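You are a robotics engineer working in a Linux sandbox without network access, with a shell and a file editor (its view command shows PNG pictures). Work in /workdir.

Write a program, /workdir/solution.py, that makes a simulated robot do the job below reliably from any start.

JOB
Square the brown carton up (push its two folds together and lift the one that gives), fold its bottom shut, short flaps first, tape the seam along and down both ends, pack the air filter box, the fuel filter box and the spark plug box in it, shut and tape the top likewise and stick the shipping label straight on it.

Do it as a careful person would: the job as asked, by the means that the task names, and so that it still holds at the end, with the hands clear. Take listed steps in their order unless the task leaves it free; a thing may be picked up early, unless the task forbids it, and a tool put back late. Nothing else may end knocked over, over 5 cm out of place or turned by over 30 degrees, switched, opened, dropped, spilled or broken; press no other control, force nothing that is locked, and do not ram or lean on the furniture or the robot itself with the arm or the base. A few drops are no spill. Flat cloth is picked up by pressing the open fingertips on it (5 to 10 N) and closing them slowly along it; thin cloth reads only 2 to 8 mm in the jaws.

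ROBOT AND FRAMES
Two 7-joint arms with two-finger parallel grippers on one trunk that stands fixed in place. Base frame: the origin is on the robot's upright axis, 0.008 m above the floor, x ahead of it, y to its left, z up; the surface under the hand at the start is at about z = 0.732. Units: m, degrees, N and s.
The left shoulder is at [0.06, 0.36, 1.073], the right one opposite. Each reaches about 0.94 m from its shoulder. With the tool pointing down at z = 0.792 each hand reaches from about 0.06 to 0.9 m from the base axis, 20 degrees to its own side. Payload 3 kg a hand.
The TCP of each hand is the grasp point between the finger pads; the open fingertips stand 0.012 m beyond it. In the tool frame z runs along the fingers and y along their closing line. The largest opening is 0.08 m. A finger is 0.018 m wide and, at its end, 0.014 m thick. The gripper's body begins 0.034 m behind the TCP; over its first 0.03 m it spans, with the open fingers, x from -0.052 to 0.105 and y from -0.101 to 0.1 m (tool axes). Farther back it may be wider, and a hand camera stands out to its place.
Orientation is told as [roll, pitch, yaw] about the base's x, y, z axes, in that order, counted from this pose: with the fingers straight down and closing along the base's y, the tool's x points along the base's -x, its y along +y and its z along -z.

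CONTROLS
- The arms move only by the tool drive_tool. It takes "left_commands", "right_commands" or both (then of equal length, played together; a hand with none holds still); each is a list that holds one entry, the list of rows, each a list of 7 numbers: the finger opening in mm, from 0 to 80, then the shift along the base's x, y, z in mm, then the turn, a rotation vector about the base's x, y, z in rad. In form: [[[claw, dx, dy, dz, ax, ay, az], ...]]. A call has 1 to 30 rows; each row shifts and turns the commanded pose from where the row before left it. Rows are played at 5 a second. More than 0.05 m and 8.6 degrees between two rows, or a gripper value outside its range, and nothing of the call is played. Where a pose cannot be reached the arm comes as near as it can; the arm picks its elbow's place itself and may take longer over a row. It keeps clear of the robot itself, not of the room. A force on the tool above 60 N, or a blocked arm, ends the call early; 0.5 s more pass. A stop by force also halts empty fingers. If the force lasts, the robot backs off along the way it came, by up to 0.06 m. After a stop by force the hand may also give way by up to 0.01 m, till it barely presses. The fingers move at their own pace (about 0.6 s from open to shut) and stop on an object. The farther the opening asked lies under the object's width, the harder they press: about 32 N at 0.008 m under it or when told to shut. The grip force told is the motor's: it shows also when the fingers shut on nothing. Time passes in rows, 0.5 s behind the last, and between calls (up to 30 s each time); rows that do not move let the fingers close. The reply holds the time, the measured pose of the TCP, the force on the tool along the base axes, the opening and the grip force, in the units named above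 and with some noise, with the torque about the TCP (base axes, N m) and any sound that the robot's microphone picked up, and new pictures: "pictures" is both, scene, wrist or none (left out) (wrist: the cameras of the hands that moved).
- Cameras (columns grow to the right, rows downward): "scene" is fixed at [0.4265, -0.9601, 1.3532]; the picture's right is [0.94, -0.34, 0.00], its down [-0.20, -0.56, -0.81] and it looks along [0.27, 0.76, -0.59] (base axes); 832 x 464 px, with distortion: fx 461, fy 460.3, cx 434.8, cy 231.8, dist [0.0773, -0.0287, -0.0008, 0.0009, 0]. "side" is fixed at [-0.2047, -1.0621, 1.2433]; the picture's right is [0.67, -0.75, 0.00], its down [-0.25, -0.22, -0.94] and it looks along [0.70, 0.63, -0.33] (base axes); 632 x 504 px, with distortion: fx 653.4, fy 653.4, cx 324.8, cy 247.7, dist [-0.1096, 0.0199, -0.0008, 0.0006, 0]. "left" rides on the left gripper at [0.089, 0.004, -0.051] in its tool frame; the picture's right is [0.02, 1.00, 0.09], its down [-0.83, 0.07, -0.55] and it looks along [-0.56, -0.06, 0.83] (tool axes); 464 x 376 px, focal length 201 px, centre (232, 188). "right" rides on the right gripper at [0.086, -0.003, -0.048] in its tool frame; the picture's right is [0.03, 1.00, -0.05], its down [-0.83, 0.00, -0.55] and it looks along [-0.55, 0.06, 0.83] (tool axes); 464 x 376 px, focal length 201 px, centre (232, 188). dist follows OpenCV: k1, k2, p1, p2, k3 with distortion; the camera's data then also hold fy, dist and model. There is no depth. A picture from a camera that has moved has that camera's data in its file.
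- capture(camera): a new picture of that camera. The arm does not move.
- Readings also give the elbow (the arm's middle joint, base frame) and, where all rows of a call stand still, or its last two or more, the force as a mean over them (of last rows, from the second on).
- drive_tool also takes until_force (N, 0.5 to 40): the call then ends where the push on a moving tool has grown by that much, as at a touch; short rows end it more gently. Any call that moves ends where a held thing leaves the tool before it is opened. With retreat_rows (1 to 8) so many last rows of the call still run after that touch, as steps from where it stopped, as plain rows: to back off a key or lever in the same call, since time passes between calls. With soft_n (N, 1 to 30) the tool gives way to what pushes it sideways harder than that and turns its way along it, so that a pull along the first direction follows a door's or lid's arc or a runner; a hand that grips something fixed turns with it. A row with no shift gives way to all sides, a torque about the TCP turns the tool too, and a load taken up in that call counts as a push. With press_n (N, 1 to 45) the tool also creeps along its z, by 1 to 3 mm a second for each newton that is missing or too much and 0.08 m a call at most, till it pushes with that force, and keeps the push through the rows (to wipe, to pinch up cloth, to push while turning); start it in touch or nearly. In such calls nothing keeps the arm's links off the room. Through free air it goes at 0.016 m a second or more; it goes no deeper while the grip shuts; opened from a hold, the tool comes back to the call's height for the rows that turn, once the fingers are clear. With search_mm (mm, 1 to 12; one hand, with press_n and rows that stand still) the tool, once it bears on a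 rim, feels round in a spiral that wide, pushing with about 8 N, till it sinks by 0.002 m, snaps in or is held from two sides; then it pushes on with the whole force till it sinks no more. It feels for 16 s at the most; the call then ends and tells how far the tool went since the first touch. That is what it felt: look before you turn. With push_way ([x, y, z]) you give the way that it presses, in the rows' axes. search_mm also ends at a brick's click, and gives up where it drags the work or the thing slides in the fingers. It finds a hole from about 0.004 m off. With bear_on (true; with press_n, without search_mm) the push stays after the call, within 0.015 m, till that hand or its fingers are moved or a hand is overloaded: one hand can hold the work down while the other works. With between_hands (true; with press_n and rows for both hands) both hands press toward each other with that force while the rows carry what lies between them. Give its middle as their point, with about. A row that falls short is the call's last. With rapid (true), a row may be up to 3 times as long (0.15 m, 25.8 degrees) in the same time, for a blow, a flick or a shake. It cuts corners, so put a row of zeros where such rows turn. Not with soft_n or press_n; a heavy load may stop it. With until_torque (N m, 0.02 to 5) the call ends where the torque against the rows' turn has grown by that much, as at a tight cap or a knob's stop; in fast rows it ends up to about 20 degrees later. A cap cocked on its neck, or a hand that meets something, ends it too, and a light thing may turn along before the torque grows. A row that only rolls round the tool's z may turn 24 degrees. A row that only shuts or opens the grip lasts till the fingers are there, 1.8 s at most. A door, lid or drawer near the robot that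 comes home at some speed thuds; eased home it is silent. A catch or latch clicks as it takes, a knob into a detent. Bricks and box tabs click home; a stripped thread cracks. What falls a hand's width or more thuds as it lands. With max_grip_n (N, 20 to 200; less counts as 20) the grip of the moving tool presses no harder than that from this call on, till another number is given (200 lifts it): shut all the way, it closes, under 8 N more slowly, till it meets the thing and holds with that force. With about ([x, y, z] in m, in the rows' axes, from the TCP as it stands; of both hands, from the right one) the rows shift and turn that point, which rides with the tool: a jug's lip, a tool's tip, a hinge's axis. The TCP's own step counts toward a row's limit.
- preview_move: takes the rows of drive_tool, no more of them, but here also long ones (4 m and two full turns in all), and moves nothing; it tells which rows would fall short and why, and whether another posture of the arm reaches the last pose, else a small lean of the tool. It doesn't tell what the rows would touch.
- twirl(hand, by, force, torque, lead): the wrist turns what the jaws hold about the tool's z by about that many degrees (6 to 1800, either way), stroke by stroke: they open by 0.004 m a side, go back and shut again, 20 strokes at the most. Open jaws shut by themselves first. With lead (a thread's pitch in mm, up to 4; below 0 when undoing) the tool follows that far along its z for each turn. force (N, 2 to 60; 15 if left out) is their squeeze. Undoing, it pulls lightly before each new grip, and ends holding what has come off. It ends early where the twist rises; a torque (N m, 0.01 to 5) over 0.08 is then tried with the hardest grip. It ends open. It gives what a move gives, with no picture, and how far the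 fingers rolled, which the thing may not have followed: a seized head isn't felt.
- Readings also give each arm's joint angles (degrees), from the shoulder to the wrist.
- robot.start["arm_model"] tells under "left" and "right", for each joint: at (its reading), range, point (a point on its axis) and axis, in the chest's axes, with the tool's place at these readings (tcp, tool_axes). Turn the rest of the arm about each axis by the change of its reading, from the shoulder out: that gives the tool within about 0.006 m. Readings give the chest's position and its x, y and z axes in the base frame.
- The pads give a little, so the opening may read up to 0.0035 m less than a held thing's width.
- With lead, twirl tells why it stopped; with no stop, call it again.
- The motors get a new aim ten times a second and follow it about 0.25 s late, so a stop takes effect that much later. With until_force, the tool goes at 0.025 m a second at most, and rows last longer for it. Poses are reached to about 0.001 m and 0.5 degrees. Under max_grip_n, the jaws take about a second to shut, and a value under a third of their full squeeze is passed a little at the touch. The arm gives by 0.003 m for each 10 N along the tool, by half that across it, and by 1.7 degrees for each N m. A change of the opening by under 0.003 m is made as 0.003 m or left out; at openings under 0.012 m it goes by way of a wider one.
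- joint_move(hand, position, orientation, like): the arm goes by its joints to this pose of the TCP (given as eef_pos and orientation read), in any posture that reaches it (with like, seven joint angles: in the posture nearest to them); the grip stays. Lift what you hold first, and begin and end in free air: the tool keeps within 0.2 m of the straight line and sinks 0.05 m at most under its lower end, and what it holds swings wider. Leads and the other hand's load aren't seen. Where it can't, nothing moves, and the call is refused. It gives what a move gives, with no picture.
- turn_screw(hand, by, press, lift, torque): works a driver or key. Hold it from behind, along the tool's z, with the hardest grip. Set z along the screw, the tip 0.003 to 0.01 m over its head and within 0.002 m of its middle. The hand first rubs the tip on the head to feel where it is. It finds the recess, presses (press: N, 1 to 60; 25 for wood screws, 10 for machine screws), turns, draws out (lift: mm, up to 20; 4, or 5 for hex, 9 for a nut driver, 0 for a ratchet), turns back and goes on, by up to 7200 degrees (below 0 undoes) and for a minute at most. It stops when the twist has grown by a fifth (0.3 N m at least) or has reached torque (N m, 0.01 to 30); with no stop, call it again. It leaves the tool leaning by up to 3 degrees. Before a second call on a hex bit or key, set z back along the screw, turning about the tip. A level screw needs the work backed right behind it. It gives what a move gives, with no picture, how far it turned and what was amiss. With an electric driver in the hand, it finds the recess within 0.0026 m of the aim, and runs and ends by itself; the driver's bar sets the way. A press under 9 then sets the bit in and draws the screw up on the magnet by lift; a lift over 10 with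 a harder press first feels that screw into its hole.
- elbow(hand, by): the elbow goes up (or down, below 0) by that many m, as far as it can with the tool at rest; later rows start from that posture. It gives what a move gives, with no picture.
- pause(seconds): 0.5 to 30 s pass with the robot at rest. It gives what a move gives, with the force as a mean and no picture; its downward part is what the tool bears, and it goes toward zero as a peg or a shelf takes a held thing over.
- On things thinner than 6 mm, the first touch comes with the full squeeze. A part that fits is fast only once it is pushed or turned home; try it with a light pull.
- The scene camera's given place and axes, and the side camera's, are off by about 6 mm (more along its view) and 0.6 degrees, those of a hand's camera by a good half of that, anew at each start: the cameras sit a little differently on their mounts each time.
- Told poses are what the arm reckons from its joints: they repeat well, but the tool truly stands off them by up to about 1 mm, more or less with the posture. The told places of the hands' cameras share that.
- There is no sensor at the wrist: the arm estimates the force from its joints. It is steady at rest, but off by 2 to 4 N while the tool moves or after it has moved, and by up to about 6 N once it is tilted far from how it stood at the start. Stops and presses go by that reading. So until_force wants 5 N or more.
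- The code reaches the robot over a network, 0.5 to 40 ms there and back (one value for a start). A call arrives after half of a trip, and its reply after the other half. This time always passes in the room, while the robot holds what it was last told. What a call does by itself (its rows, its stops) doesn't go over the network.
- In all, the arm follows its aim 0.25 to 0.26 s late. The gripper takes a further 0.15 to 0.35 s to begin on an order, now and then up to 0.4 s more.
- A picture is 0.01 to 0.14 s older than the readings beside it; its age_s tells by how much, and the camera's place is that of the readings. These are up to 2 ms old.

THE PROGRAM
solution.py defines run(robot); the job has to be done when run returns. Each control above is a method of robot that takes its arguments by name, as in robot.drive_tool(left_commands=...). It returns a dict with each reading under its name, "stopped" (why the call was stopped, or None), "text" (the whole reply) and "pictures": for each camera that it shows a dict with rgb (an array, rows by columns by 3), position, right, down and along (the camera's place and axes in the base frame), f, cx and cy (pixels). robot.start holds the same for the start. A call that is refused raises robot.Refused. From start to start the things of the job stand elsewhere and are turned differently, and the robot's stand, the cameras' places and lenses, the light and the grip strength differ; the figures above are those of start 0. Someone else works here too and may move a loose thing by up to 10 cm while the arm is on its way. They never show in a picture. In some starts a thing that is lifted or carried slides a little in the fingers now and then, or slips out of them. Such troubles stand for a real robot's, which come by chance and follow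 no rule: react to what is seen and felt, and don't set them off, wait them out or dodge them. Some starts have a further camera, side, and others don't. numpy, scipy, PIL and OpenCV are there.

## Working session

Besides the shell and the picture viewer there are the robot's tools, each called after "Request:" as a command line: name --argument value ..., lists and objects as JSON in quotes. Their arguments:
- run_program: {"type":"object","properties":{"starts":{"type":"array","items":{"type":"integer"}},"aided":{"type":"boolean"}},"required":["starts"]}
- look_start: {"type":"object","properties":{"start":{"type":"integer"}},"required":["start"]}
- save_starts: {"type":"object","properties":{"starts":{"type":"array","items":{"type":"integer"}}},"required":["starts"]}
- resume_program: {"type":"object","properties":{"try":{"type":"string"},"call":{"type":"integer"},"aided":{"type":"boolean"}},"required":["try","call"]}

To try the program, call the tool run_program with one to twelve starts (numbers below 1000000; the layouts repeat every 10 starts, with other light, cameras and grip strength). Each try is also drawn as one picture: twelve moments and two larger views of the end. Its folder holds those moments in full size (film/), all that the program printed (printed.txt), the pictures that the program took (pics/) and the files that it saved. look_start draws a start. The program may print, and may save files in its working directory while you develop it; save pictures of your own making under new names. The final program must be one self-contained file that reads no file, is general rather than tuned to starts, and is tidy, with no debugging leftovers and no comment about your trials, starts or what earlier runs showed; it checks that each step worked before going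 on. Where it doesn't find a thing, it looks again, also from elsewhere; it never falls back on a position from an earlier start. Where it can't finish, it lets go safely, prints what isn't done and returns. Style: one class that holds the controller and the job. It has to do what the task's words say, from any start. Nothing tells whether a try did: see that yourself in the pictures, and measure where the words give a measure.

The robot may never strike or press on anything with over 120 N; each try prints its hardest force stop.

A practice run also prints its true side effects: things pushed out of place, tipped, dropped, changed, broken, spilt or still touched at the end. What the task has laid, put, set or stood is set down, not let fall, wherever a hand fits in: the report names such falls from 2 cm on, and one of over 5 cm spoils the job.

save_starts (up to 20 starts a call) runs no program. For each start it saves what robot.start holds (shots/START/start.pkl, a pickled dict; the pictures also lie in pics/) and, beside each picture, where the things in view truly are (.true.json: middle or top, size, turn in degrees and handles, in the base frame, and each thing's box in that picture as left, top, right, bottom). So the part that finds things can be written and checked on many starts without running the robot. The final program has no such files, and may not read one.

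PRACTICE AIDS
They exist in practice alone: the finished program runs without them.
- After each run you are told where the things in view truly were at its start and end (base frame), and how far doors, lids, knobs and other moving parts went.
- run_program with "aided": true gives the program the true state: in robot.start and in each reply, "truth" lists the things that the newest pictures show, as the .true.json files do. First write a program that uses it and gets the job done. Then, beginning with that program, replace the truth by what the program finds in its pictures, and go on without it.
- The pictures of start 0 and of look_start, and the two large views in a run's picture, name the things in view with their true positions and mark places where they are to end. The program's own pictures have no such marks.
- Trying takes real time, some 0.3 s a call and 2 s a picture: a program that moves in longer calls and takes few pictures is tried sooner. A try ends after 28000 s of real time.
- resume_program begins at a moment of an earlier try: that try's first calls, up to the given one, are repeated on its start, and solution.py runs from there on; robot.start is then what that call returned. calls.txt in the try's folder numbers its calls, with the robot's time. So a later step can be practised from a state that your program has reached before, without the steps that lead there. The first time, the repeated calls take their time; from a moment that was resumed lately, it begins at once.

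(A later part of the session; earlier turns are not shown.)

```bash
cd /workdir
cat src/h_job.py
```

```text
    # ------------------------------------------------------------ the job

    def survey(self):
        views = self.balance_colours(self.overview())
        self.find_all(views)
        spot = next(self.free_places(np.array([0.6, -0.1, self.table]), 0.045))
        hand = 'left' if spot[1] > 0 else 'right'
        probes = [(hand, (TIP * Z, turn(Z, yaw) @ TOOL_DOWN, 15), 0) for yaw in range(-90, 90, 30)]
        probe = probes[self.grip_costs(probes, (spot, np.eye(3)), self.obstacles()).argmin()][1]
        self.travel(hand, [shifted(probe, spot + 0.03 * Z)])
        self.table = self.touch(hand, -0.06 * Z)[2] - TIP
        self.nudge(hand, 0.06 * Z)
        self.find('carton', views)
        self.calibrate_cameras()
        self.find_all(self.overview())

    def make_room(self):
        self.choose_places()
        for name in sorted(('gun', *GOODS), key=lambda name: self.grip_costs(self.grips(name), self.frames[name], self.obstacles(name)).min()):
            if self.awkwardness(name, self.frames[name]) > 0.8:
                self.attempt(self.park, name)

    def slide_carton(self):
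        """Draws the flat carton under a hand's fingertips to where both arms reach its folds."""
        work = squaring_work()
        for _ in range(5):
            now, goal = self.frames['carton'], self.squaring_place
            if apart(now, goal) < 0.03 and self.burden(now, *work)[0] < self.burden(goal, *work)[0] + 0.4:
                return
            presses = [(hand, (x * X + (3 * CARD + TIP) * Z, aim(sin(lean) * Y - cos(lean) * Z, -Y), 80), abs(x - WIDTH / 2) * 5 + lean / 100)
                       for hand in HANDS for x in (0.035, WIDTH / 2, 0.115) for lean in (0, 20)]
            hand, press, _ = presses[sum(self.grip_costs(presses, frame, self.obstacles('carton')) for frame in (now, goal)).argmin()]
            self.retire(OTHER[hand])
            self.find('carton', [self.view_from(hand, within(now, press)[0] + 0.3 * Z, within(now, press)[0])])
            if apart(now, self.frames['carton']) > 0.03:
                self.make_room()
                continue
            path = [within(blend(self.frames['carton'], goal, share), press) for share in np.linspace(0, 1, 6)]
            self.travel(hand, [shifted(path[0], 0.02 * Z)] + path)
            depth = self.touch(hand, -0.04 * Z, 8)[2] - path[0][0][2] - 0.002
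            self.move({hand: [shifted(point, depth * Z) for point in path]}, step=0.01, swing=2)
            self.nudge(hand, 0.04 * Z, step=0.01)
            self.note('carton', goal)
            self.find('carton', [self.view_from(hand, path[-1][0] + 0.3 * Z, path[-1][0])])

    def square_up(self):
        self.find('carton')
        angle = self.forms['carton'][0]
        paths = placed(self.frames['carton'], raising_paths(min(angle, 89)))
        outward = {hand: -SIDE[hand] * self.frames['carton'][1] @ X for hand in HANDS}
        self.travel_both({hand: [shifted(path[0], 0.008 * outward[hand] + 0.06 * Z)] + path for hand, path in paths.items()})
        self.move({hand: [shifted(path[0], 0.008 * outward[hand] + 0.008 * Z)] for hand, path in paths.items()})
        for hand in HANDS if angle < 6 else ['left']:
            lowest = min((self.aimed[hand][1] @ [x, 0, TIP])[2] for x in (-TIP_HALF, TIP_HALF))
            error = self.touch(hand, -0.025 * Z)[2] + lowest - self.table
            paths[hand] = [shifted(point, error * Z) for point in paths[hand]]
            self.nudge(hand, 0.005 * Z)
        self.move({hand: path[:3] for hand, path in paths.items()}, step=0.003, hold=1)
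        self.move({hand: path[2:] for hand, path in paths.items()}, step=0.014, hold=1)
        self.move({'left': [shifted(paths['left'][-1], out * outward['left'] + up * Z) for out, up in ((0.015, 0.015), (0.06, 0.16), (0.2, 0.24))]})
        beyond = [at_lifted_fold(a, 0, 0.006 * sin(a)) for a in (*range(95, 131, 5), 133)]
        self.move(placed(self.frames['carton'], {'right': beyond}), step=0.02)
        self.call('pause', seconds=30)
        self.move(placed(self.frames['carton'], {'right': [at_lifted_fold(a, 0, 0.004) for a in (*range(130, 94, -5), 92)]}), step=0.02, hold=1)
        self.nudge('right', 0.06 * Z, step=0.01)
        self.note('carton', self.frames['carton'], [88])
        self.find('carton')
        if abs(self.forms['carton'][0] - 90) > 7:
            raise RuntimeError('the carton has not stayed square')

    def tip_over(self, axis, half, begin, first_roll, height, goal, end):
        """Clamps the carton between the hands at a point, gives it a quarter turn, and sets that point down in a goal frame."""
        frame = self.frames['carton']
        start = placed(frame, clamping_paths(axis, half, [(begin, first_roll, gap) for gap in (0.03, 0.012, -0.008)]))
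        turning = joined(*[placed(blend(frame, goal, share), clamping_paths(axis, half, [
            ((begin + (end - begin) * share) * LEVEL + height * Z, first_roll - 90 * share, -0.008)])) for share in np.linspace(0, 1, 21)])
        finish = placed(goal, clamping_paths(axis, half, [(end + 0.0005 * Z, first_roll - 90, gap) for gap in (-0.008, 0.012, 0.03)]))
        self.travel_both(joined(start, turning, finish))
        free = {hand: self.force(hand) for hand in HANDS}
        self.move(start, step=0.006, hold=2)
        if sum((free[hand] - self.force(hand)) @ frame[1] @ axis * SIDE[hand] for hand in HANDS) < 10:
            raise RuntimeError('the hands do not feel the carton between them')
        self.move(turning, step=0.014)
        self.move(finish, step=0.007)

    def stand_on_flaps(self):
        """Stands the tube up with its bottom flaps on top."""
        if not self.middle:
            angle = self.forms['carton'][0]
            goal = within(self.work_place, (0 * X, turn(Z, -QUARTER_TURN)))
            self.tip_over(X, ON_END, WIDTH / 2 * cos(angle) * X + ON_SIDE * Z, 20, 0.17, goal, ON_FLAPS * Z)
            self.middle = ON_FLAPS
            self.note('carton', goal, [angle, 0, 0, 0, 0])
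        self.find('carton')

    def turn_lengthwise(self):
        """Takes the tube by its long flaps, turns it to its place and trues its corners."""
        for _ in range(4):
            frame, skew = self.frames['carton'], WIDTH / 2 * cos(self.forms['carton'][0])
            if apart(frame, self.work_place) < 0.012 and abs(skew) < 0.0016:
                return
            turning = joined(*[placed(blend(frame, self.work_place, share), {
                hand: [shifted(path[0], -SIDE[hand] * skew * share * X)] for hand, path in pinching_paths(0.003, 0).items()})
                for share in np.linspace(0, 1, 20)])
            self.travel_both(joined(placed(frame, pinching_paths(0.04, 40)), turning))
            if self.move(placed(frame, pinching_paths(0, 40)), until_force=8):
                raise RuntimeError('a finger came down on a flap')
            self.move(placed(frame, pinching_paths(0, 0)), hold=2, max_grip_n=20)
            if min(map(self.gap, HANDS)) < 0.001:
                raise RuntimeError('the fingers missed a flap')
            self.move(turning, hold=2)
            for rise, opening in ((-0.003, 0), (-0.003, 40), (0.04, 40)):
                self.move({hand: [opened(shifted(path[-1], rise * Z), opening)] for hand, path in turning.items()}, hold=1)
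            self.note('carton', self.work_place, [90, *self.forms['carton'][1:]])
            self.find('carton')

    def work_flaps(self, make_paths, *legs, dwell=0):
        """Takes both hands to the first stage of some work on two flaps and through its legs, resting before the last."""
        paths = [placed(self.frames['carton'], make_paths(self.middle, stages)) for stages in legs]
        self.travel_both(joined(*paths))
        for leg in paths[:-1]:
            if self.move(leg, until_force=24):
                raise RuntimeError('a flap does not give')
        self.call('pause', seconds=dwell)
        self.move(paths[-1], step=0.012, slack=0.03)

    def spread_long_flaps(self):
        """Bends the long flaps outward, so that the hands get in between them."""
        angle, *flaps = self.forms['carton']
        if max(flaps[::2]) > -35:
            inside = -0.014 - FLAP * sin(max(*flaps[::2], 0))
            self.work_flaps(long_flap_paths, [(inside, 0.095, 20), (inside, 0.05, 20)] + [pulling_out(a) for a in range(0, 91, 10)],
                            [pulling_out(a) for a in range(80, 29, -10)] + [(0.03, 0.13, 20)], dwell=20)
            self.note('carton', self.frames['carton'], [angle, -50, flaps[1], -50, flaps[3]])
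            self.find('carton')
            if max(self.forms['carton'][1::2]) > -35:
                raise RuntimeError('a long flap has not stayed out')

    def fold_short_flaps(self):
        """Bends the short flaps far enough in for them to spring back to level."""
        self.spread_long_flaps()
        angle, *flaps = self.forms['carton']
        first = min(*flaps[1::2], 60)
        fold = [(a, np.interp(a, (0, 90), (0.05, 0.03)), 0) for a in np.linspace(first, 155, 17)]
        self.work_flaps(short_flap_paths, [(first, 0.1, 0.01), (first, 0.05, 0.01)] + fold,
                        [(a, 0.03, 0) for a in range(145, 69, -10)] + [(20, 0.1, 0)], dwell=30)
        self.note('carton', self.frames['carton'], [angle, flaps[0], 90, flaps[2], 90])
        self.find('carton')
        if min(self.forms['carton'][2::2]) < 78:
            raise RuntimeError('a short flap has not stayed down')

    def fold_long_flaps(self):
        angle, *flaps = self.forms['carton']
        fold = [pushing_in(a) for a in np.linspace(min(flaps[::2]) - 12, 98, 16)]
        self.work_flaps(long_flap_paths, [(fold[0][0] + 0.03, 0.09, 45), (fold[0][0] + 0.02, *fold[0][1:])] + fold,
                        [pushing_in(a) for a in range(90, 29, -10)] + [(0.05, 0.12, 30)], dwell=25)
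        self.note('carton', self.frames['carton'], [angle, 50, 90, 50, 90])
        self.find('carton')
        if min(self.forms['carton'][1::2]) < 38:
            raise RuntimeError('a long flap has not stayed in')

    def view_carton(self, hand, eye, target, body=None):
        """A view whose places are told from the middle of the lid."""
        origin, axes = shifted(self.frames['carton'], (self.middle + LID) * Z)
        return self.view_from(hand, origin + axes @ eye, origin + axes @ target, None if body is None else axes @ body)

    def gun_path(self, *stages):
        grip = opened(self.held['right'][1], 0)
        return placed(self.frames['carton'], {'right': [within(gun_at(self.middle, *stage), grip) for stage in stages]})

    def lid_path(self, *stages):
        return placed(self.frames['carton'], {'left': [on_lid(self.middle, *stage) for stage in stages]})

    def fetch_gun(self):
        self.park('gun')
        self.gun_rest = self.frames['gun']
        self.take('gun', lambda hand, grip, reluctance: np.inf if reluctance else 0)
        self.travel('right', self.gun_path((0.15, 0.075, 96), (0.15, -0.05, 96), (-0.05, 0, 40), (-0.122, -0.045, 40))['right'])
        self.find('carton', [self.view_carton('left', eye, -0.06 * Z) for eye in ((-0.12, 0.2, 0.16), (-0.24, 0.02, 0.15))])
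        self.check_grip('right', [self.view_carton('left', (-0.1, 0.01, 0.2), (0.15, 0, 0.11), Z)])
        if apart(self.held['right'][1], gun_grip()) > 0.015:
            raise RuntimeError('the gun has slid in the fingers')

    def press_roller(self, stage, axis, give):
        """Presses the roller on, along the lid (axis 0) or down (1), till the arm gives. Returns where it bears."""
        stage, lid = list(stage), shifted(self.frames['carton'], (self.middle + LID) * Z)
        for _ in range(5):
            stage[axis] += give
            self.move(self.gun_path(stage), step=0.004, hold=1)
            gun = within(inverse(lid), within(self.pose('right'), inverse(self.held['right'][1])))
            reached = (gun[0] + gun[1] @ GUN_ROLLER)[2 * axis]
            if (stage[axis] - reached) / give > 0.6:
                return reached
            stage[axis] = reached
        raise RuntimeError('the roller has not met the carton')

    def lay_tape(self):
        """Draws tape up the far end, along the seam and down the near end, while the left hand holds the flaps down."""
        self.travel('left', self.lid_path((-0.08, 0, 0.05))['left'])
        self.move(self.lid_path((-0.08, 0, -0.0127)), step=0.008, hold=1)
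        self.move(self.gun_path((0.152, 0.04, 96), (0.147, -TAPE_END, 96)))
        self.heard = ''
        far = self.press_roller((ON_END + ROLLER_RADIUS, -TAPE_END, 96), 0, -0.009)
        self.move(self.gun_path(*[(far + x, rise, 96) for x, rise in (
            (-0.01, -TAPE_END), (-0.01, -0.003), (-0.007, 0.006), (-0.01, 0.013), (-0.019, 0.014))]), step=0.005)
        if 'rip' not in self.heard:
            raise RuntimeError('the tape has not taken hold')
        top = self.press_roller((far - 0.024, ROLLER_RADIUS, 96), 1, -0.004)
        self.move(self.gun_path((far - 0.026, top - 0.004, 96), (0.017, top - 0.004, 96)), step=0.005)
        self.move(self.lid_path((-0.08, 0, 0.04), (-0.08, 0.2, 0.05)), step=0.015)
        self.move(self.gun_path(*np.linspace((0.017, top - 0.004, 96), (-0.053, top - 0.007, 40), 25)))
        self.travel('left', self.lid_path((0.04, 0.17, 0.055, 26))['left'])
        self.move(self.lid_path((0.04, 0.05, 0.025, 26)))
        self.move(self.lid_path((0.04, 0.05, -0.011, 26)), step=0.005, hold=1)
        near = far - 2 * (ON_END + ROLLER_RADIUS)
        self.move(self.gun_path(*[(near + x, top + rise, 40) for x, rise in (
            (0.01, -0.007), (0, -0.004), (-0.009, -0.008), (-0.009, -0.018))]), step=0.004)
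        near = self.press_roller((near, -0.009, 40), 0, 0.008)
        self.move(self.gun_path((near + 0.008, -0.01, 40), (near + 0.008, -TAPE_END, 40)), step=0.004)
        for slope in range(48, 73, 6):
            if not self.heard.endswith('snap'):
                self.move(self.gun_path((near, -TAPE_END - 0.002, slope)), swing=2, hold=2)
        self.move(self.gun_path((near - 0.038, -0.045, 60)), step=0.005)
        self.move(self.lid_path((0.04, 0.05, 0.04, 26), (0, 0.25, 0.06, 26)), step=0.02)
        self.note('carton', self.frames['carton'], [self.forms['carton'][0], 90, 90, 90, 90])

    def lay_gun_down(self, frame):
        if self.held:
            self.put('right', frame)
        else:
            self.find('gun')
        for _ in range(3):
            if self.stances['gun'] or apart(self.frames['gun'], frame) > 0.015:
                self.relocate('gun', frame)

    def tape_shows(self):
        """Whether the long flaps lie shut and a strip stands out from the card along the seam and down both ends."""
        views = [self.view_carton(hand, (-0.2 * SIDE[hand], 0, 0.11), -0.08 * SIDE[hand] * X) for hand in HANDS]
        self.find('carton', views)
        origin, axes = shifted(self.frames['carton'], (self.middle + LID) * Z)
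        for line in [np.linspace(-0.1 * X, 0.1 * X, 21)] + [np.linspace((x, 0, -0.012), (x, 0, -0.04), 8) for x in (-ON_END, ON_END)]:
            points, shows = origin + (line[:, None] + np.outer((-0.04, -0.01, 0.01, 0.04), Y)) @ axes.T, False
            for view in views if line[0, 2] == 0 else [views[int(line[0, 0] > 0)]]:
                tone = sample(view['tones'], project(view, points))
                shows |= np.linalg.norm(tone[:, [1, 2]] - tone[:, [0, 3]], axis=-1).min(1) > 0.1
            if shows.mean() < 0.7:
                return False
        return min(self.forms['carton'][1::2]) > 80

    def tape_seam(self):
        self.attempt(self.fetch_gun)
        self.lay_tape()
        self.attempt(self.lay_gun_down, self.gun_rest)
        if not self.tape_shows():
            raise RuntimeError('the tape does not lie as it should')

    def turn_over(self):
        self.find('carton')
        angle = self.forms['carton'][0]
        for stance, (begin, roll, height, end), middle, form in (
                (ON_FLAPS, (ON_FLAPS * Z, 45, 0.185, ON_END * Z), ON_END, [angle, 90, 90, 90, 90]),
                (ON_END, (ON_END * Z - 0.035 * X, 62, 0.16, (LID + 0.035) * Z), LID, [180 - angle, 0, 0, 0, 0])):
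            if self.middle == stance:
                self.tip_over(-Y, ON_SIDE, begin, roll, height, self.work_place, end)
                self.middle = middle
                self.note('carton', self.work_place, form)
                self.find('carton')

    def in_carton_frame(self, name):
        return (corners(self.boxes[name][0]) - self.frames['carton'][0]) @ self.frames['carton'][1]

    def packing_path(self, name, hand, grip):
        under = self.boxes['air filter box'][0][2][2] * 2 if name == 'fuel filter box' else 0.005
        beside = self.in_carton_frame('spark plug box')[:, 0].max() + self.boxes[name][0][2][1] + 0.003
        facing = 0 * X, turn(Z, 180 * (grip[1][0, 0] < 0))
        return [within(within(self.frames['carton'], pose), within(facing, opened(grip, 0)))
                for pose in packing_poses(name, hand, 2 * CARD + under, beside)]

    def stowed(self, name):
        """Whether a box lies in the carton, under its rim, clear of the short flaps' swing and of the next box's place."""
        x, _, z = self.in_carton_frame(name).T
        depth = LID + SHORT_CREASE - z
        return (self.in_carton(self.frames[name][0]) and depth.min() > 0 and np.hypot(END_WALL - np.abs(x), depth).min() > FLAP - 0.012
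                and (name != 'spark plug box' or x.max() < -0.019))

    def pack(self, name):
        def bias(hand, grip, reluctance):
            return np.inf if reluctance else easiest(hand, self.packing_path(name, hand, grip))[1].max()

        self.park(name)
        hand = self.take(name, bias)
        self.travel(hand, self.packing_path(name, hand, self.held[hand][1]))
        views = [self.picture(hand)]
        self.check_grip(hand, views)
        self.find('carton', views)
        grip = self.held[hand][1]
        path = self.packing_path(name, hand, grip)
        self.move({hand: path[:1]})
        if self.move({hand: path}, step=0.01, swing=3, until_force=9) and apart(self.aimed[hand], path[-1]) > 0.012:
            raise RuntimeError(f'the {name} met something on its way in')
        self.let_go(hand, 2000 * self.boxes[name][0][2][1] + 11)
        self.note(name, self.resting(name, place_of(within(self.aimed[hand], inverse(grip)))))
        self.move({hand: [opened(shifted(point, 0.025 * Z), self.aimed[hand][2]) for point in path[:0:-1]]}, step=0.01, swing=4)
        self.move({hand: [opened(path[0], 80)]})
        self.find(name, [self.picture(hand)])
        if not self.stowed(name):
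            raise RuntimeError(f'the {name} does not lie well in the carton')

    def label_place(self):
        return within(self.frames['carton'], (0.025 * Y + 2 * LID * Z, np.eye(3)))

    def peel_label(self):
        """Takes the label off its feeder by its free end."""
        def cost(choice):
            hand, way = choice
            return max(self.grip_costs([(hand, point, 0) for point in path], frame, self.obstacles(name)).max() for name, frame, path in (
                ('feeder', self.frames['feeder'], peeling_path(way)), ('carton', self.label_place(), laying_path(way))))

        for _ in range(4):
            hand, way = min(itertools.product(HANDS, (1, -1)), key=cost)
            top = self.frames['feeder'][0] + FEEDER[2] * Z
            self.find('feeder', [self.view_from(hand, top + 0.2 * Z - 0.08 * X, top)])
            planned = self.frames['feeder']
            self.travel(hand, [within(planned, point) for point in peeling_path(way)])
            self.find('feeder', [self.picture(hand)])
            if apart(planned, self.frames['feeder']) < 0.008:
                break
        path = [within(self.frames['feeder'], point) for point in peeling_path(way)]
        if self.move({hand: path[:3]}, until_force=10):
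            raise RuntimeError('the fingers met the feeder')
        self.grip(hand, 0, 20)
        self.move({hand: path[3:]}, step=0.006)
        if self.fit('feeder', [self.picture(hand)], place_of(self.frames['feeder']))[0] > 0.7:
            raise RuntimeError('the label is still on its feeder')
        self.held[hand] = 'label', label_grip(0.01 - LABEL[0] / 2, 0, 32, 0, way)

    def stick_label(self):
        """Lays the label on the lid, where the other hand pins it while the fingers are peeled off its glue."""
        if not self.held:
            raise RuntimeError('the label has left the fingers')
        (hand, (_, grip)), = self.held.items()
        other, laying = OTHER[hand], laying_path(np.sign(grip[1][1, 0]))
        self.travel(hand, [within(self.label_place(), point) for point in laying])
        self.find('carton', [self.view_carton(other, (0, -0.22 * SIDE[hand], 0.2), 0 * X)])
        place = self.label_place()
        pins = [within(place, pinning(other, rise)) for rise in (0.04, -0.005)]
        self.move({hand: [within(place, point) for point in laying]}, step=0.005)
        self.travel(other, [shifted(pins[0], 0.1 * SIDE[other] * Y), *pins])
        self.move({other: pins[:1]})
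        self.move({other: pins[1:]}, step=0.004, hold=1)
        self.let_go(hand, 16)
        self.nudge(hand, place[1] @ [-0.06, 0, 0], step=0.003)
        self.nudge(hand, place[1] @ [-0.08, 0, 0.05], step=0.01)
        self.move({other: pins[:1]}, step=0.005)
        self.note('label', place)

    def press_label(self):
        self.retire('left')
        presses = [within(self.frames['label'], (x * X + (TIP + rise) * Z, TOOL_DOWN, 36)) for x in (0.04, 0, -0.04) for rise in (0.04, -0.007, 0.02)]
        self.travel('right', presses)
        for i in range(0, len(presses), 3):
            self.move({'right': presses[i:i + 2]}, step=0.006, hold=3)
            self.move({'right': presses[i + 2:i + 3]}, step=0.006)
        views = [self.view_carton('right', (0, -0.03, 0.24), 0 * X)]
        self.find('carton', views)
        if not self.locate('label', views) or not self.in_carton(self.frames['label'][0]):
            raise RuntimeError('the label does not show on the lid')
        if abs(wrap(place_of(self.frames['label'])[2] - place_of(self.frames['carton'])[2])) > 8:
            self.flaws.append('sticking the label on straight')

    def tidy_up(self):
        self.lay_gun_down(self.homes['gun'])
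        for hand in HANDS:
            self.retire(hand)

    def steps(self):
        return [('finding the things', self.survey),
                ('making room', self.make_room),
                ('drawing the carton near', self.slide_carton),
                ('checking the cameras', self.calibrate_cameras),
                ('squaring the carton up', self.square_up),
                ('standing it bottom up', self.stand_on_flaps),
                ('turning it lengthwise', self.turn_lengthwise),
                ('folding the short bottom flaps', self.fold_short_flaps),
                ('folding the long bottom flaps', self.fold_long_flaps),
                ('taping the bottom', self.tape_seam),
                ('turning the carton over', self.turn_over),
                ('opening its top', self.spread_long_flaps),
                *[('packing the ' + name, self.pack, name) for name in GOODS],
                ('folding the short top flaps', self.fold_short_flaps),
                ('folding the long top flaps', self.fold_long_flaps),
                ('taping the top', self.tape_seam),
                ('peeling the label off', self.peel_label),
                ('sticking it on', self.stick_label),
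                ('pressing it down', self.press_label),
                ('putting the tape gun back', self.tidy_up)]

    def run(self):
        steps = self.steps()
        for i, (_, *step) in enumerate(steps):
            try:
                self.attempt(*step)
            except RuntimeError:
                self.flaws += [name for name, *_ in steps[i:]]
                break
        print('Not done: ' + ', '.join(self.flaws) if self.flaws else 'The carton is packed, taped and labelled.')


def run(robot):
    CartonPacker(robot).run()
```

```bash
cd /workdir && cat src/e_seeing.py; sed -n 1,156p src/b_paths.py
```

```text
    # ------------------------------------------------------------ seeing

    def picture(self, hand):
        picture = self.call('capture', camera=hand)['pictures'][hand]
        return self.developed(dict(picture, hand=hand, told=camera_pose(picture), tool=self.pose(hand),
                                   gap=self.gap(hand), other=self.joints(OTHER[hand])))

    def developed(self, view):
        """The view with what is known of its camera's place and colours applied."""
        hand = view['hand']
        gain, offset = self.balance.get(hand, (1, 0))
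        view = dict(view, camera=corrected(view['told'], self.camera_error[hand]), smooth=view['rgb'].astype(np.float32),
                    tones=(tones(view['rgb']) * gain + offset).astype(np.float32))
        return dict(view, free=unhidden(view, arm_spheres(OTHER[hand], view['other'][None])[0]))

    def view_from(self, hand, eye, target, body=None):
        """A view of a target from as near to a place as the arm gets, with the hand on the given side of its camera."""
        home = unit((SHOULDER[hand] - eye) * LEVEL)
        if body is None:
            body = home if unit(target - eye)[2] < -0.9 else (target - eye) * LEVEL
        poses = []
        for place in eye + np.arange(0, 0.4, 0.02)[:, None] * home:
            camera = aim(target - place, np.cross(body, target - place)) @ turn(X, -11)
            poses.append(opened(within((place, camera), inverse(self.mount[hand])), 80))
        joints, strain = easiest(hand, poses)
        tight = np.array([max(0.02 - clearance(spheres, self.obstacles()), 0) for spheres in arm_spheres(hand, joints)])
        self.travel(hand, [poses[np.argmin(strain + (tight / 0.01) ** 2 + 0.15 * np.arange(len(poses)))]])
        return self.picture(hand)

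    def balance_colours(self, views):
        """Scales each camera's tones so that the table and the card read the same in both."""
        places = GRID[(np.abs(GRID[..., 0] - 0.77) < 0.17) & (np.abs(GRID[..., 1] + 0.27) < 0.55)][::5] + self.table * Z
        for hand in HANDS:
            values = np.vstack([sample(tones(view['rgb']), pixels)[sample(view['free'], pixels) > 0.99]
                                for view in views if view['hand'] == hand for pixels in [project(view, places)]])
            table = np.median(values[values[:, 0] < np.percentile(values[:, 0], 45)], axis=0)
            warm = values[values[:, 0] > table[0] + 0.5]
            card = np.median(warm[warm[:, 0] >= np.percentile(warm[:, 0], 25)], axis=0) if len(warm) > 50 else table + 0.95 * X
            gain = np.array([0.95 / (card[0] - table[0])] * 2 + [1])
            middle = np.r_[(table + card)[:2] / 2, table[2]]
            self.balance[hand] = gain, [0.14, 0.06, 0] - gain * middle
        return [self.developed(view) for view in views]

    def find_table_edges(self, views):
        """The front, left and right edges, each as (inward normal, offset)."""
        chart = footprints(views, 'table', [self.table])
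        chart[footprints(views, 'card', [self.table]) > 0] = 0

        def edge(yaw, cells):
            normal = turn(Z, yaw) @ X
            depth = np.round(GRID[cells] @ normal / CELL).astype(int)
            behind = np.cumsum(np.bincount(depth - depth.min(), chart[cells])[::-1])[::-1]
            return behind.max(), yaw, normal, (depth.min() + behind.argmax()) * CELL

        middle = (GRID[..., 0] < 0.85) & (np.abs(GRID[..., 1] + 0.25) < 0.45)
        _, yaw, normal, offset = max((edge(yaw, middle) for yaw in np.arange(-30, 30.1, 0.5)), key=lambda e: e[0])
        strip = np.abs(GRID @ normal - offset - 0.17) < 0.15
        self.table_edges = [(normal, offset), edge(yaw - 90, strip & (GRID[..., 1] > -0.2))[2:],
                            edge(yaw + 90, strip & (GRID[..., 1] < -0.2))[2:]]

    def inset(self, points):
        """How far inside the table's edges the points lie."""
        return np.min([points @ normal - offset for normal, offset in self.table_edges], axis=0)

    def model(self, name, form):
        """The colour of a thing, the parts of it that have that colour, and the room that it takes.

        The form of a box is its scale and how far it is dented, that of the carton the angle of its walls and its upper flaps.
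        A thing's stance is 0 while it lies flat, 1 on its edge and 2 on its end.
        """
        if name == 'feeder':
            return 'white', [WAITING_LABEL], [WAITING_LABEL, FEEDER_BODY]
        if name == 'label':
            return 'white', [LABEL_SHEET], [HANGING_LABEL]
        if name == 'board':
            return 'pale', [BOARD_FACE], [BOARD_FACE]
        if name == 'gun' and self.stances[name]:
            return 'tape', *[[within(GUN_ON_EDGE, part) for part in parts] for parts in ([GUN_HANDLE, *GUN_TAPE], GUN_BODY)]
        if name == 'gun':
            return 'red', GUN_RED_PARTS, GUN_BODY
        if name in GOODS:
            box = block((GOODS[name] * form[0] - form[1] * Y)[[[0, 1, 2], [0, 2, 1], [1, 2, 0]][self.stances[name]]])
            return name, [box], [box]
        panels = standing_carton(self.middle, form[0], form[1:]) if self.middle else lying_carton(form[0])
        return 'card', panels, panels

    def note(self, name, frame, form=None):
        self.frames[name] = frame
        self.forms[name] = np.array(self.forms[name] if form is None else form, float)
        self.boxes[name] = [within(frame, box) for box in self.model(name, self.forms[name])[2]]

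    def search(self, name, views):
        """The rough x, y and yaw of a thing anywhere on the table, and how clearly it shows."""
        on_table = (self.inset(GRID) > -0.02) & (GRID @ self.table_edges[0][0] - self.table_edges[0][1] < 0.7)
        colour, parts, _ = self.model(name, self.forms[name])

        def chart(colour, *heights):
            return footprints(views, colour, self.table + np.array(heights))

        if name == 'feeder':
            white, dark = chart('white', FEEDER[2]), chart('dark', FEEDER[2])
            rim = [block((0.1, 0.016, 0), LABEL_OVERHANG, y) for y in (-0.05, 0.05)]
            return best_place(lambda yaw: on_table * (mean_under(white, stencil(parts, yaw))
                                                      + mean_under(dark, stencil(rim, yaw))) / 2, np.arange(-90, 90, 6))
        if name == 'board':
            pale, table = chart('pale', 0), chart('table', 0)
            foot, before = ([block((0.02, 0.42, 0), x)] for x in (0.01, -0.01))
            beside = [block((0.02, 0.03, 0), 0.01, y) for y in (-0.23, 0.23)]
            return best_place(lambda yaw: on_table * (2 * mean_under(pale, stencil(foot, yaw)) + sum(
                mean_under(table, stencil(zone, yaw)) for zone in (before, beside))) / 4, np.arange(-45, 46, 2))
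        points = np.vstack([corners(box) for box in parts])
        if name == 'gun':
            shows, yaws = chart(colour, 0.048), np.arange(-180, 180, 5)
            if self.stances[name]:
                parts = [block((0.126, 0.028, 0), 0.005), block((0.16, 0.048, 0), 0.16)]
        else:
            if name == 'carton' and self.middle:
                points = points[points[:, 2] < self.middle + LID]
                points[:, :2] = np.clip(points[:, :2], [-END_WALL, -SIDE_WALL], [END_WALL, SIDE_WALL])
            shows, yaws = chart(colour, 0.003, points[:, 2].max()), np.arange(-180, 0, 4 if name == 'carton' else 7.5)
            parts = [block(np.ptp(points, axis=0), *(points.min(0) + points.max(0))[:2] / 2)]
        return best_place(lambda yaw: on_table * stands_out(shows, parts, yaw), yaws)

    def in_carton(self, place):
        return self.middle == LID and (np.abs((place[:2] - self.frames['carton'][0][:2]) @ self.frames['carton'][1][:2, :2]) < [END_WALL, SIDE_WALL]).all()

    def resting(self, name, place):
        """The frame of a thing that lies at an x, y and yaw: on the table, on the lid, in the carton or on a box in it."""
        level = self.table
        if name == 'label' and self.in_carton(place):
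            level += 2 * LID
        elif name in GOODS and self.in_carton(place):
            under = [box for other in list(GOODS)[:list(GOODS).index(name)] for box in self.boxes[other]
                     if clearance(np.r_[place[:2], box[0][2], 0], [box]) < 0]
            level = max([level + 2 * CARD] + [middle[2] + half[2] for middle, _, half in under])
        return level_frame(*place, level)

    def shape(self, name, values):
        frame = self.resting(name, values[:3])
        return [within(frame, box) for box in self.model(name, values[3:3 + len(self.forms[name])])[1]]

    def fit(self, name, views, place):
        """The share of a thing's outline that the views show near a place, its stance, and the place and form that fit."""
        form = self.forms[name]
        spread = [0.02, 0.02, 10, *([0.05, 0.0003] if name in GOODS else [5, 20, 20, 20, 20])[:len(form)]]
        values, share, _ = fit_outline(views, lambda values: self.shape(name, values), self.model(name, form)[0], [*place, *form], spread)
        return share * (name not in GOODS or abs(values[3] - 1) < 0.18), self.stances[name], values

    def locate(self, name, views):
        """Fits a thing to the views: as it lay last, or else as it shows best. Returns whether it was found."""
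        last, stance = self.frames.get(name), self.stances[name]
        fits = [self.fit(name, views, place_of(last)) if last else (0, stance, None)]
        for self.stances[name] in STANCES.get(name, [0]) if fits[0][0] < 0.8 else ():
            place, score = self.search(name, views)
            if last and name in ('carton', 'label', *GOODS):
                place[2] = wrap(place[2], place_of(last)[2], 180)
            if score > 0.2:
                fits.append(self.fit(name, views, place))
        share, found, values = max(fits, key=lambda fit: fit[0] + 0.05 * (fit is fits[0]) + 0.05 * (fit[1] == stance))
        self.stances[name] = found if share > 0.5 else stance
        if share > 0.5:
            self.note(name, self.resting(name, values[:3]), values[3:])
        return share > 0.5

    def check_grip(self, hand, views):
        """Sees how a thing truly lies between the fingers, where it can slide and swing."""
        name, grip = self.held[hand]
        colour, parts = ('tape', GUN_TAPE) if name == 'gun' else self.model(name, self.forms[name])[:2]

        def slipped(values):
            return grip[0] + [values[0], 0, values[1]], turn(Y, values[2]) @ grip[1], grip[2]

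        def shape(values):
            return [within(within(self.pose(hand), inverse(slipped(values))), part) for part in parts]

        spread = [0.015, 0.002 if name == 'gun' else 0.008, 10]
        values, share, _ = max((fit_outline(views, shape, colour, [0, 0, swing], spread, (24, 14, 7, 4, 3)) for swing in (0, -15, 15)),
                               key=lambda fit: fit[1] - abs(fit[0][2]) / 100)
        if share < 0.3:
            raise RuntimeError(f'the {name} does not show in the hand')
        self.held[hand] = name, slipped(values)

    def overview(self, shift=0.0):
        """Views of the whole table from above."""
        eyes = [(hand, np.array([0.7 - abs(shift), y + shift, 1.16]))
                for hand, y in (('right', -0.66), ('left', 0.0), ('left', 0.3), ('right', -0.33))]
        return [self.view_from(hand, eye, eye + 0.2 * X - Z) for hand, eye in eyes]

    def flanking_views(self, name):
        """A view of a thing's last place from either side."""
        middle = np.mean([box[0] for box in self.boxes[name]], axis=0)
        return [self.view_from(hand, middle + [-0.12, 0.22 * SIDE[hand], 0.25], middle) for hand in HANDS]

    def find(self, name, views=None):
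        """Looks for a thing in the given views, then round its last place, then over the whole table."""
        if not (views and self.locate(name, views)
                or name in self.frames and self.locate(name, self.flanking_views(name))
                or any(self.locate(name, self.overview(shift)) for shift in (0.06, -0.1))):
            raise RuntimeError(f'the {name} is not to be found')

    def find_all(self, views):
        self.find_table_edges(views)
        for name in THINGS:
            self.find(name, views)

    def confirm_carton(self):
        """Checks from where the hands stand that the carton has not been moved while they were on their way."""
        share, _, values = self.fit('carton', [self.picture(hand) for hand in HANDS], place_of(self.frames['carton']))
        if share < 0.3 or apart(self.resting('carton', values[:3]), self.frames['carton']) > 0.015:
            self.find('carton')
            raise RuntimeError('the carton is not where it was')

    def calibrate_cameras(self):
        """Finds how the cameras truly sit on the hands, from views of the flat carton."""
        frame, views = self.frames['carton'], []
        for hand in HANDS:
            end = frame[0] + frame[1] @ X * (WIDTH / 2 - 0.1 * SIDE[hand])
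            for eye, body in (((-0.03, 0, 0.34), (-1, 0.3, 0)), ((-0.08, 0.04, 0.2), (1, 0, 0)), ((-0.02, 0.15, 0.15), (0, -1, 0))):
                mirror = np.array([1, SIDE[hand], 1])
                views.append(self.view_from(hand, end + eye * mirror, end, body * mirror))

        def camera(view, values):
            return corrected(view['told'], values[4:].reshape(2, 6)[HANDS.index(view['hand'])])

        self.find('carton', views)
        values, share, _ = fit_outline(views, lambda values: self.shape('carton', values), 'card',
                                       [*place_of(self.frames['carton']), *self.forms['carton'], *np.zeros(12)],
                                       [0.02, 0.02, 5, 1] + ([0.004] * 3 + [0.007] * 3) * 2, (16, 9, 5, 3, 3), camera)
        if share < 0.6:
            raise RuntimeError('the views of the carton do not agree')
        self.camera_error = dict(zip(HANDS, values[4:].reshape(2, 6)))
        self.note('carton', level_frame(*values[:3], self.table), values[3:4])


# ---------------------------------------------------------------- hand poses
# They are told in the carton's frame: on the table under its middle, x along its length and z up.
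# While it lies crosswise x points to the robot's right; once it stands lengthwise, away from the robot.

def at_fold(side, lean, x, z):
    """The fingertips' inner edge at a fold of the flat carton."""
    axes = aim(-cos(lean) * Z - side * sin(lean) * X, side * X)
    return x * X + z * Z - axes @ [-TIP_HALF, 0, TIP], axes, 50


def at_lifted_fold(angle, inward, down, lean=0):
    return at_fold(1, lean, LENGTH / 2 + WIDTH * cos(angle) - inward, CARD + WIDTH * sin(angle) - down)


def raising_paths(start):
    """Both folds are pushed together and the right one is lifted from an angle till the walls stand upright."""
    edge = -LENGTH / 2
    left = [at_fold(-1, 9, edge - 0.006, 0.0045), at_fold(-1, 9, edge + 0.003, 0.0035)]
    if start < 6:
        fold = LENGTH / 2 + WIDTH
        left.append(at_fold(-1, 9, edge + 0.008, 0.0035))
        right = [at_fold(1, 15, fold + 0.006, 0.007), at_fold(1, 15, fold - 0.003, 0.007), at_fold(1, 15, fold - 0.008, 0.013)]
    else:
        right = [at_lifted_fold(start, inward, 0.003, np.clip(25 - start / 2, 0, 15)) for inward in (-0.01, 0.003)]
    for angle in (6, 9, 12, 16, *range(20, 91, 5)):
        if angle > start:
            left.append(at_fold(-1, 9 if angle <= 20 else 15, edge + np.interp(angle, (20, 25, 66, 90), (6, 3, 3, -23)) / 1000, 0.0035))
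            right.append(at_lifted_fold(angle, np.interp(angle, (20, 25, 50, 55), (7, 4, 4, 2)) / 1000,
                                        np.interp(angle, (20, 55), (0.002, 0.007)), np.clip(25 - angle / 2, 0, 15)))
    return {'left': left, 'right': right}


def clamping_paths(axis, half, stages, slope=9):
    """The hands face each other along an axis that points to the right one. Stages: (middle, roll, gap)."""
    paths = {}
    for hand in HANDS:
        out = -SIDE[hand] * axis
        paths[hand] = []
        for middle, roll, gap in stages:
            axes = turn(axis, roll) @ aim(-cos(slope) * out - sin(slope) * Z, Z)
            paths[hand].append((middle + out * (half + gap) - axes @ [TIP_HALF, 0, TIP], axes, 60))
    return paths


def pinching_paths(rise, opening):
    """Each hand has the top edge of an upright long flap between its fingers."""
    return {hand: [(np.array([-SIDE[hand] * 0.07, SIDE[hand] * SIDE_WALL, 2 * ON_FLAPS - 0.012 + rise]),
                    aim(SIDE[hand] * sin(lean) * X - cos(lean) * Z, -SIDE[hand] * X), opening)]
            for hand, lean in (('left', 20), ('right', 5))}


def long_flap_paths(middle, stages):
    """The inner fingertips at (outward, up, lean) from the creases of the long flaps."""
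    paths = {hand: [] for hand in HANDS}
    for hand, (outward, up, lean) in itertools.product(HANDS, stages):
        out = SIDE[hand] * Y
        axes = aim(-cos(lean) * Z - sin(lean) * out, -X)
        tip = out * (SIDE_WALL + outward) + (middle + LONG_CREASE + up) * Z
        paths[hand].append((tip - TIP * axes[:, 2] + 0.04 * (cos(lean) * out - sin(lean) * Z), axes, 80))
    return paths


def pulling_out(angle, radius=0.05):
    return radius * sin(angle) - CARD / 2 * cos(angle), radius * cos(angle) + CARD / 2 * sin(angle), 20


def pushing_in(angle):
    lean = np.interp(angle, (20, 70), (45, 28))
    behind = TIP_THICK if angle < 90 - lean else 0
    radius = np.interp(angle, (-20, 10), (0.052, 0.04)) + behind
    return (CARD / 2 * cos(angle) - radius * sin(angle) + behind * cos(lean),
            CARD / 2 * sin(angle) + radius * cos(angle) - behind * sin(lean), lean)


def short_flap_paths(middle, stages):
    """Both fingertips of each hand on a short flap. Stages: (its angle, distance from its crease, gap)."""
    paths = {hand: [] for hand in HANDS}
    for (hand, leans), (angle, radius, gap) in itertools.product((('left', (25, 35, 20)), ('right', (-8, 5, 10))), stages):
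        out, lean = -SIDE[hand] * X, np.interp(angle, (0, 100, 160), leans)
        axes = aim(-cos(lean) * Z - sin(lean) * out, out)
        along, off = cos(angle) * Z - sin(angle) * out, cos(angle) * out + sin(angle) * Z
        touch = END_WALL * out + (middle + SHORT_CREASE) * Z + radius * along + (CARD / 2 + gap) * off
        edge = TIP_HALF * np.clip((angle + lean - 90) / 15, -1, 1)
        paths[hand].append((touch - axes @ [edge, 0, TIP], axes, 30))
    return paths


def on_lid(middle, x, y, rise, lean=0, opening=80):
    """The fingertips on the shut flaps; a leaning hand comes from the left."""
    axes = aim(-cos(lean) * Z - sin(lean) * Y, -Y if lean else -X)
    return np.array([x, y, middle + LID + TIP * cos(lean) + TIP_HALF * sin(lean) + rise]), axes, opening


def gun_at(middle, x, rise, slope):
    """The gun's pose with its roller at x and so far over the lid, its handle sloping up toward the robot."""
    ahead = cos(slope) * X - sin(slope) * Z
    axes = aim(-Y, ahead)
    return x * X + (middle + LID + rise) * Z - axes @ GUN_ROLLER, axes


def gun_grip(lean=8, tilt=0):
    """The tool's pose on the handle, in the gun's frame."""
    return 0.03 * X + GUN_HEIGHT * Z, turn(X, tilt) @ aim(sin(lean) * X - cos(lean) * Z, -X), 60 - abs(tilt) / 2


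def box_grip(size, way, lean=27, tilt=0, skew=0):
    """The tool's pose on a box, in the frame at the middle of its base; the camera is toward way * x."""
    return (way * min(0.0006 * lean, size[0] / 2 - 0.014) * X + (size[2] - 0.004) * Z,
            turn(Z, skew) @ turn(X, tilt) @ aim(way * sin(lean) * X - cos(lean) * Z, way * X),
            min(1000 * size[1] + 22 + (abs(tilt) + abs(skew)) / 3, 80))


def settled(grip, tilt=0):
    """A grip once the thing has turned square to the jaws, and with the hand tilted from there."""
    closing = grip[1][:, 1] * np.sign(grip[1][1, 1])
    return grip[0], turn(X, tilt) @ Rotation.from_quat([*np.cross(closing, Y), 1 + closing[1]]).as_matrix() @ grip[1], grip[2]


def label_grip(x, rise, pitch, opening, way):
    """The tool points along x and down, and its fingers close on the label's faces."""
    return x * X + rise * Z, aim(cos(pitch) * X - sin(pitch) * Z, way * Y), opening


def peeling_path(way):
    """In the label's frame: one finger goes under its free end, and it is lifted off its feeder."""
    edge = -LABEL[0] / 2
    return [label_grip(edge + x, FEEDER[2] + rise, 32, opening, way)
            for x, rise, opening in ((-0.03, 0.08, 46), (-0.02, 0.02, 46), (0.01, 0.02, 46), (0.01, 0.02, 0), (0.015, 0.06, 0), (0.015, 0.13, 0))]


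def laying_path(way):
    """From the label's place on the lid: its hanging end comes down first and is laid flat."""
    return [label_grip(x, rise, 40, 0, way) for x, rise in ((-0.018, 0.13), (-0.018, 0.08), (-0.037, 0.055), (-0.047, 0.035))]


def pinning(hand, rise):
    """From the label's place on the lid: the shut fingertips on its far end."""
    return 0.04 * X + (TIP + 0.003 + rise) * Z, turn(X, -20 * SIDE[hand]) @ aim(-Z, X), 0


def packing_poses(name, hand, base, beside):
    """The poses of a box on its way down, for a hand that has its camera toward the box's x.

    The boxes lie crosswise and keep clear of the short flaps' swing: the slim one beside a stack of the others.
    """
    if name == 'spark plug box':
        stages = [(0.103 * sin(tilt), base + 0.03 + tilt / 1200, tilt) for tilt in range(0, -29, -7)]
    else:
        stages = [(np.clip(beside, 0.003, 0.012), base + rise, -2) for rise in (0.04, 0)]
    return [(x * X + z * Z, turn(Y, -tilt) @ turn(Z, -90 * SIDE[hand])) for x, z, tilt in [(0, 0.18, 0), *stages]]


def joined(*many):
    return {hand: [point for paths in many for point in paths.get(hand, ())] for hand in HANDS}
```

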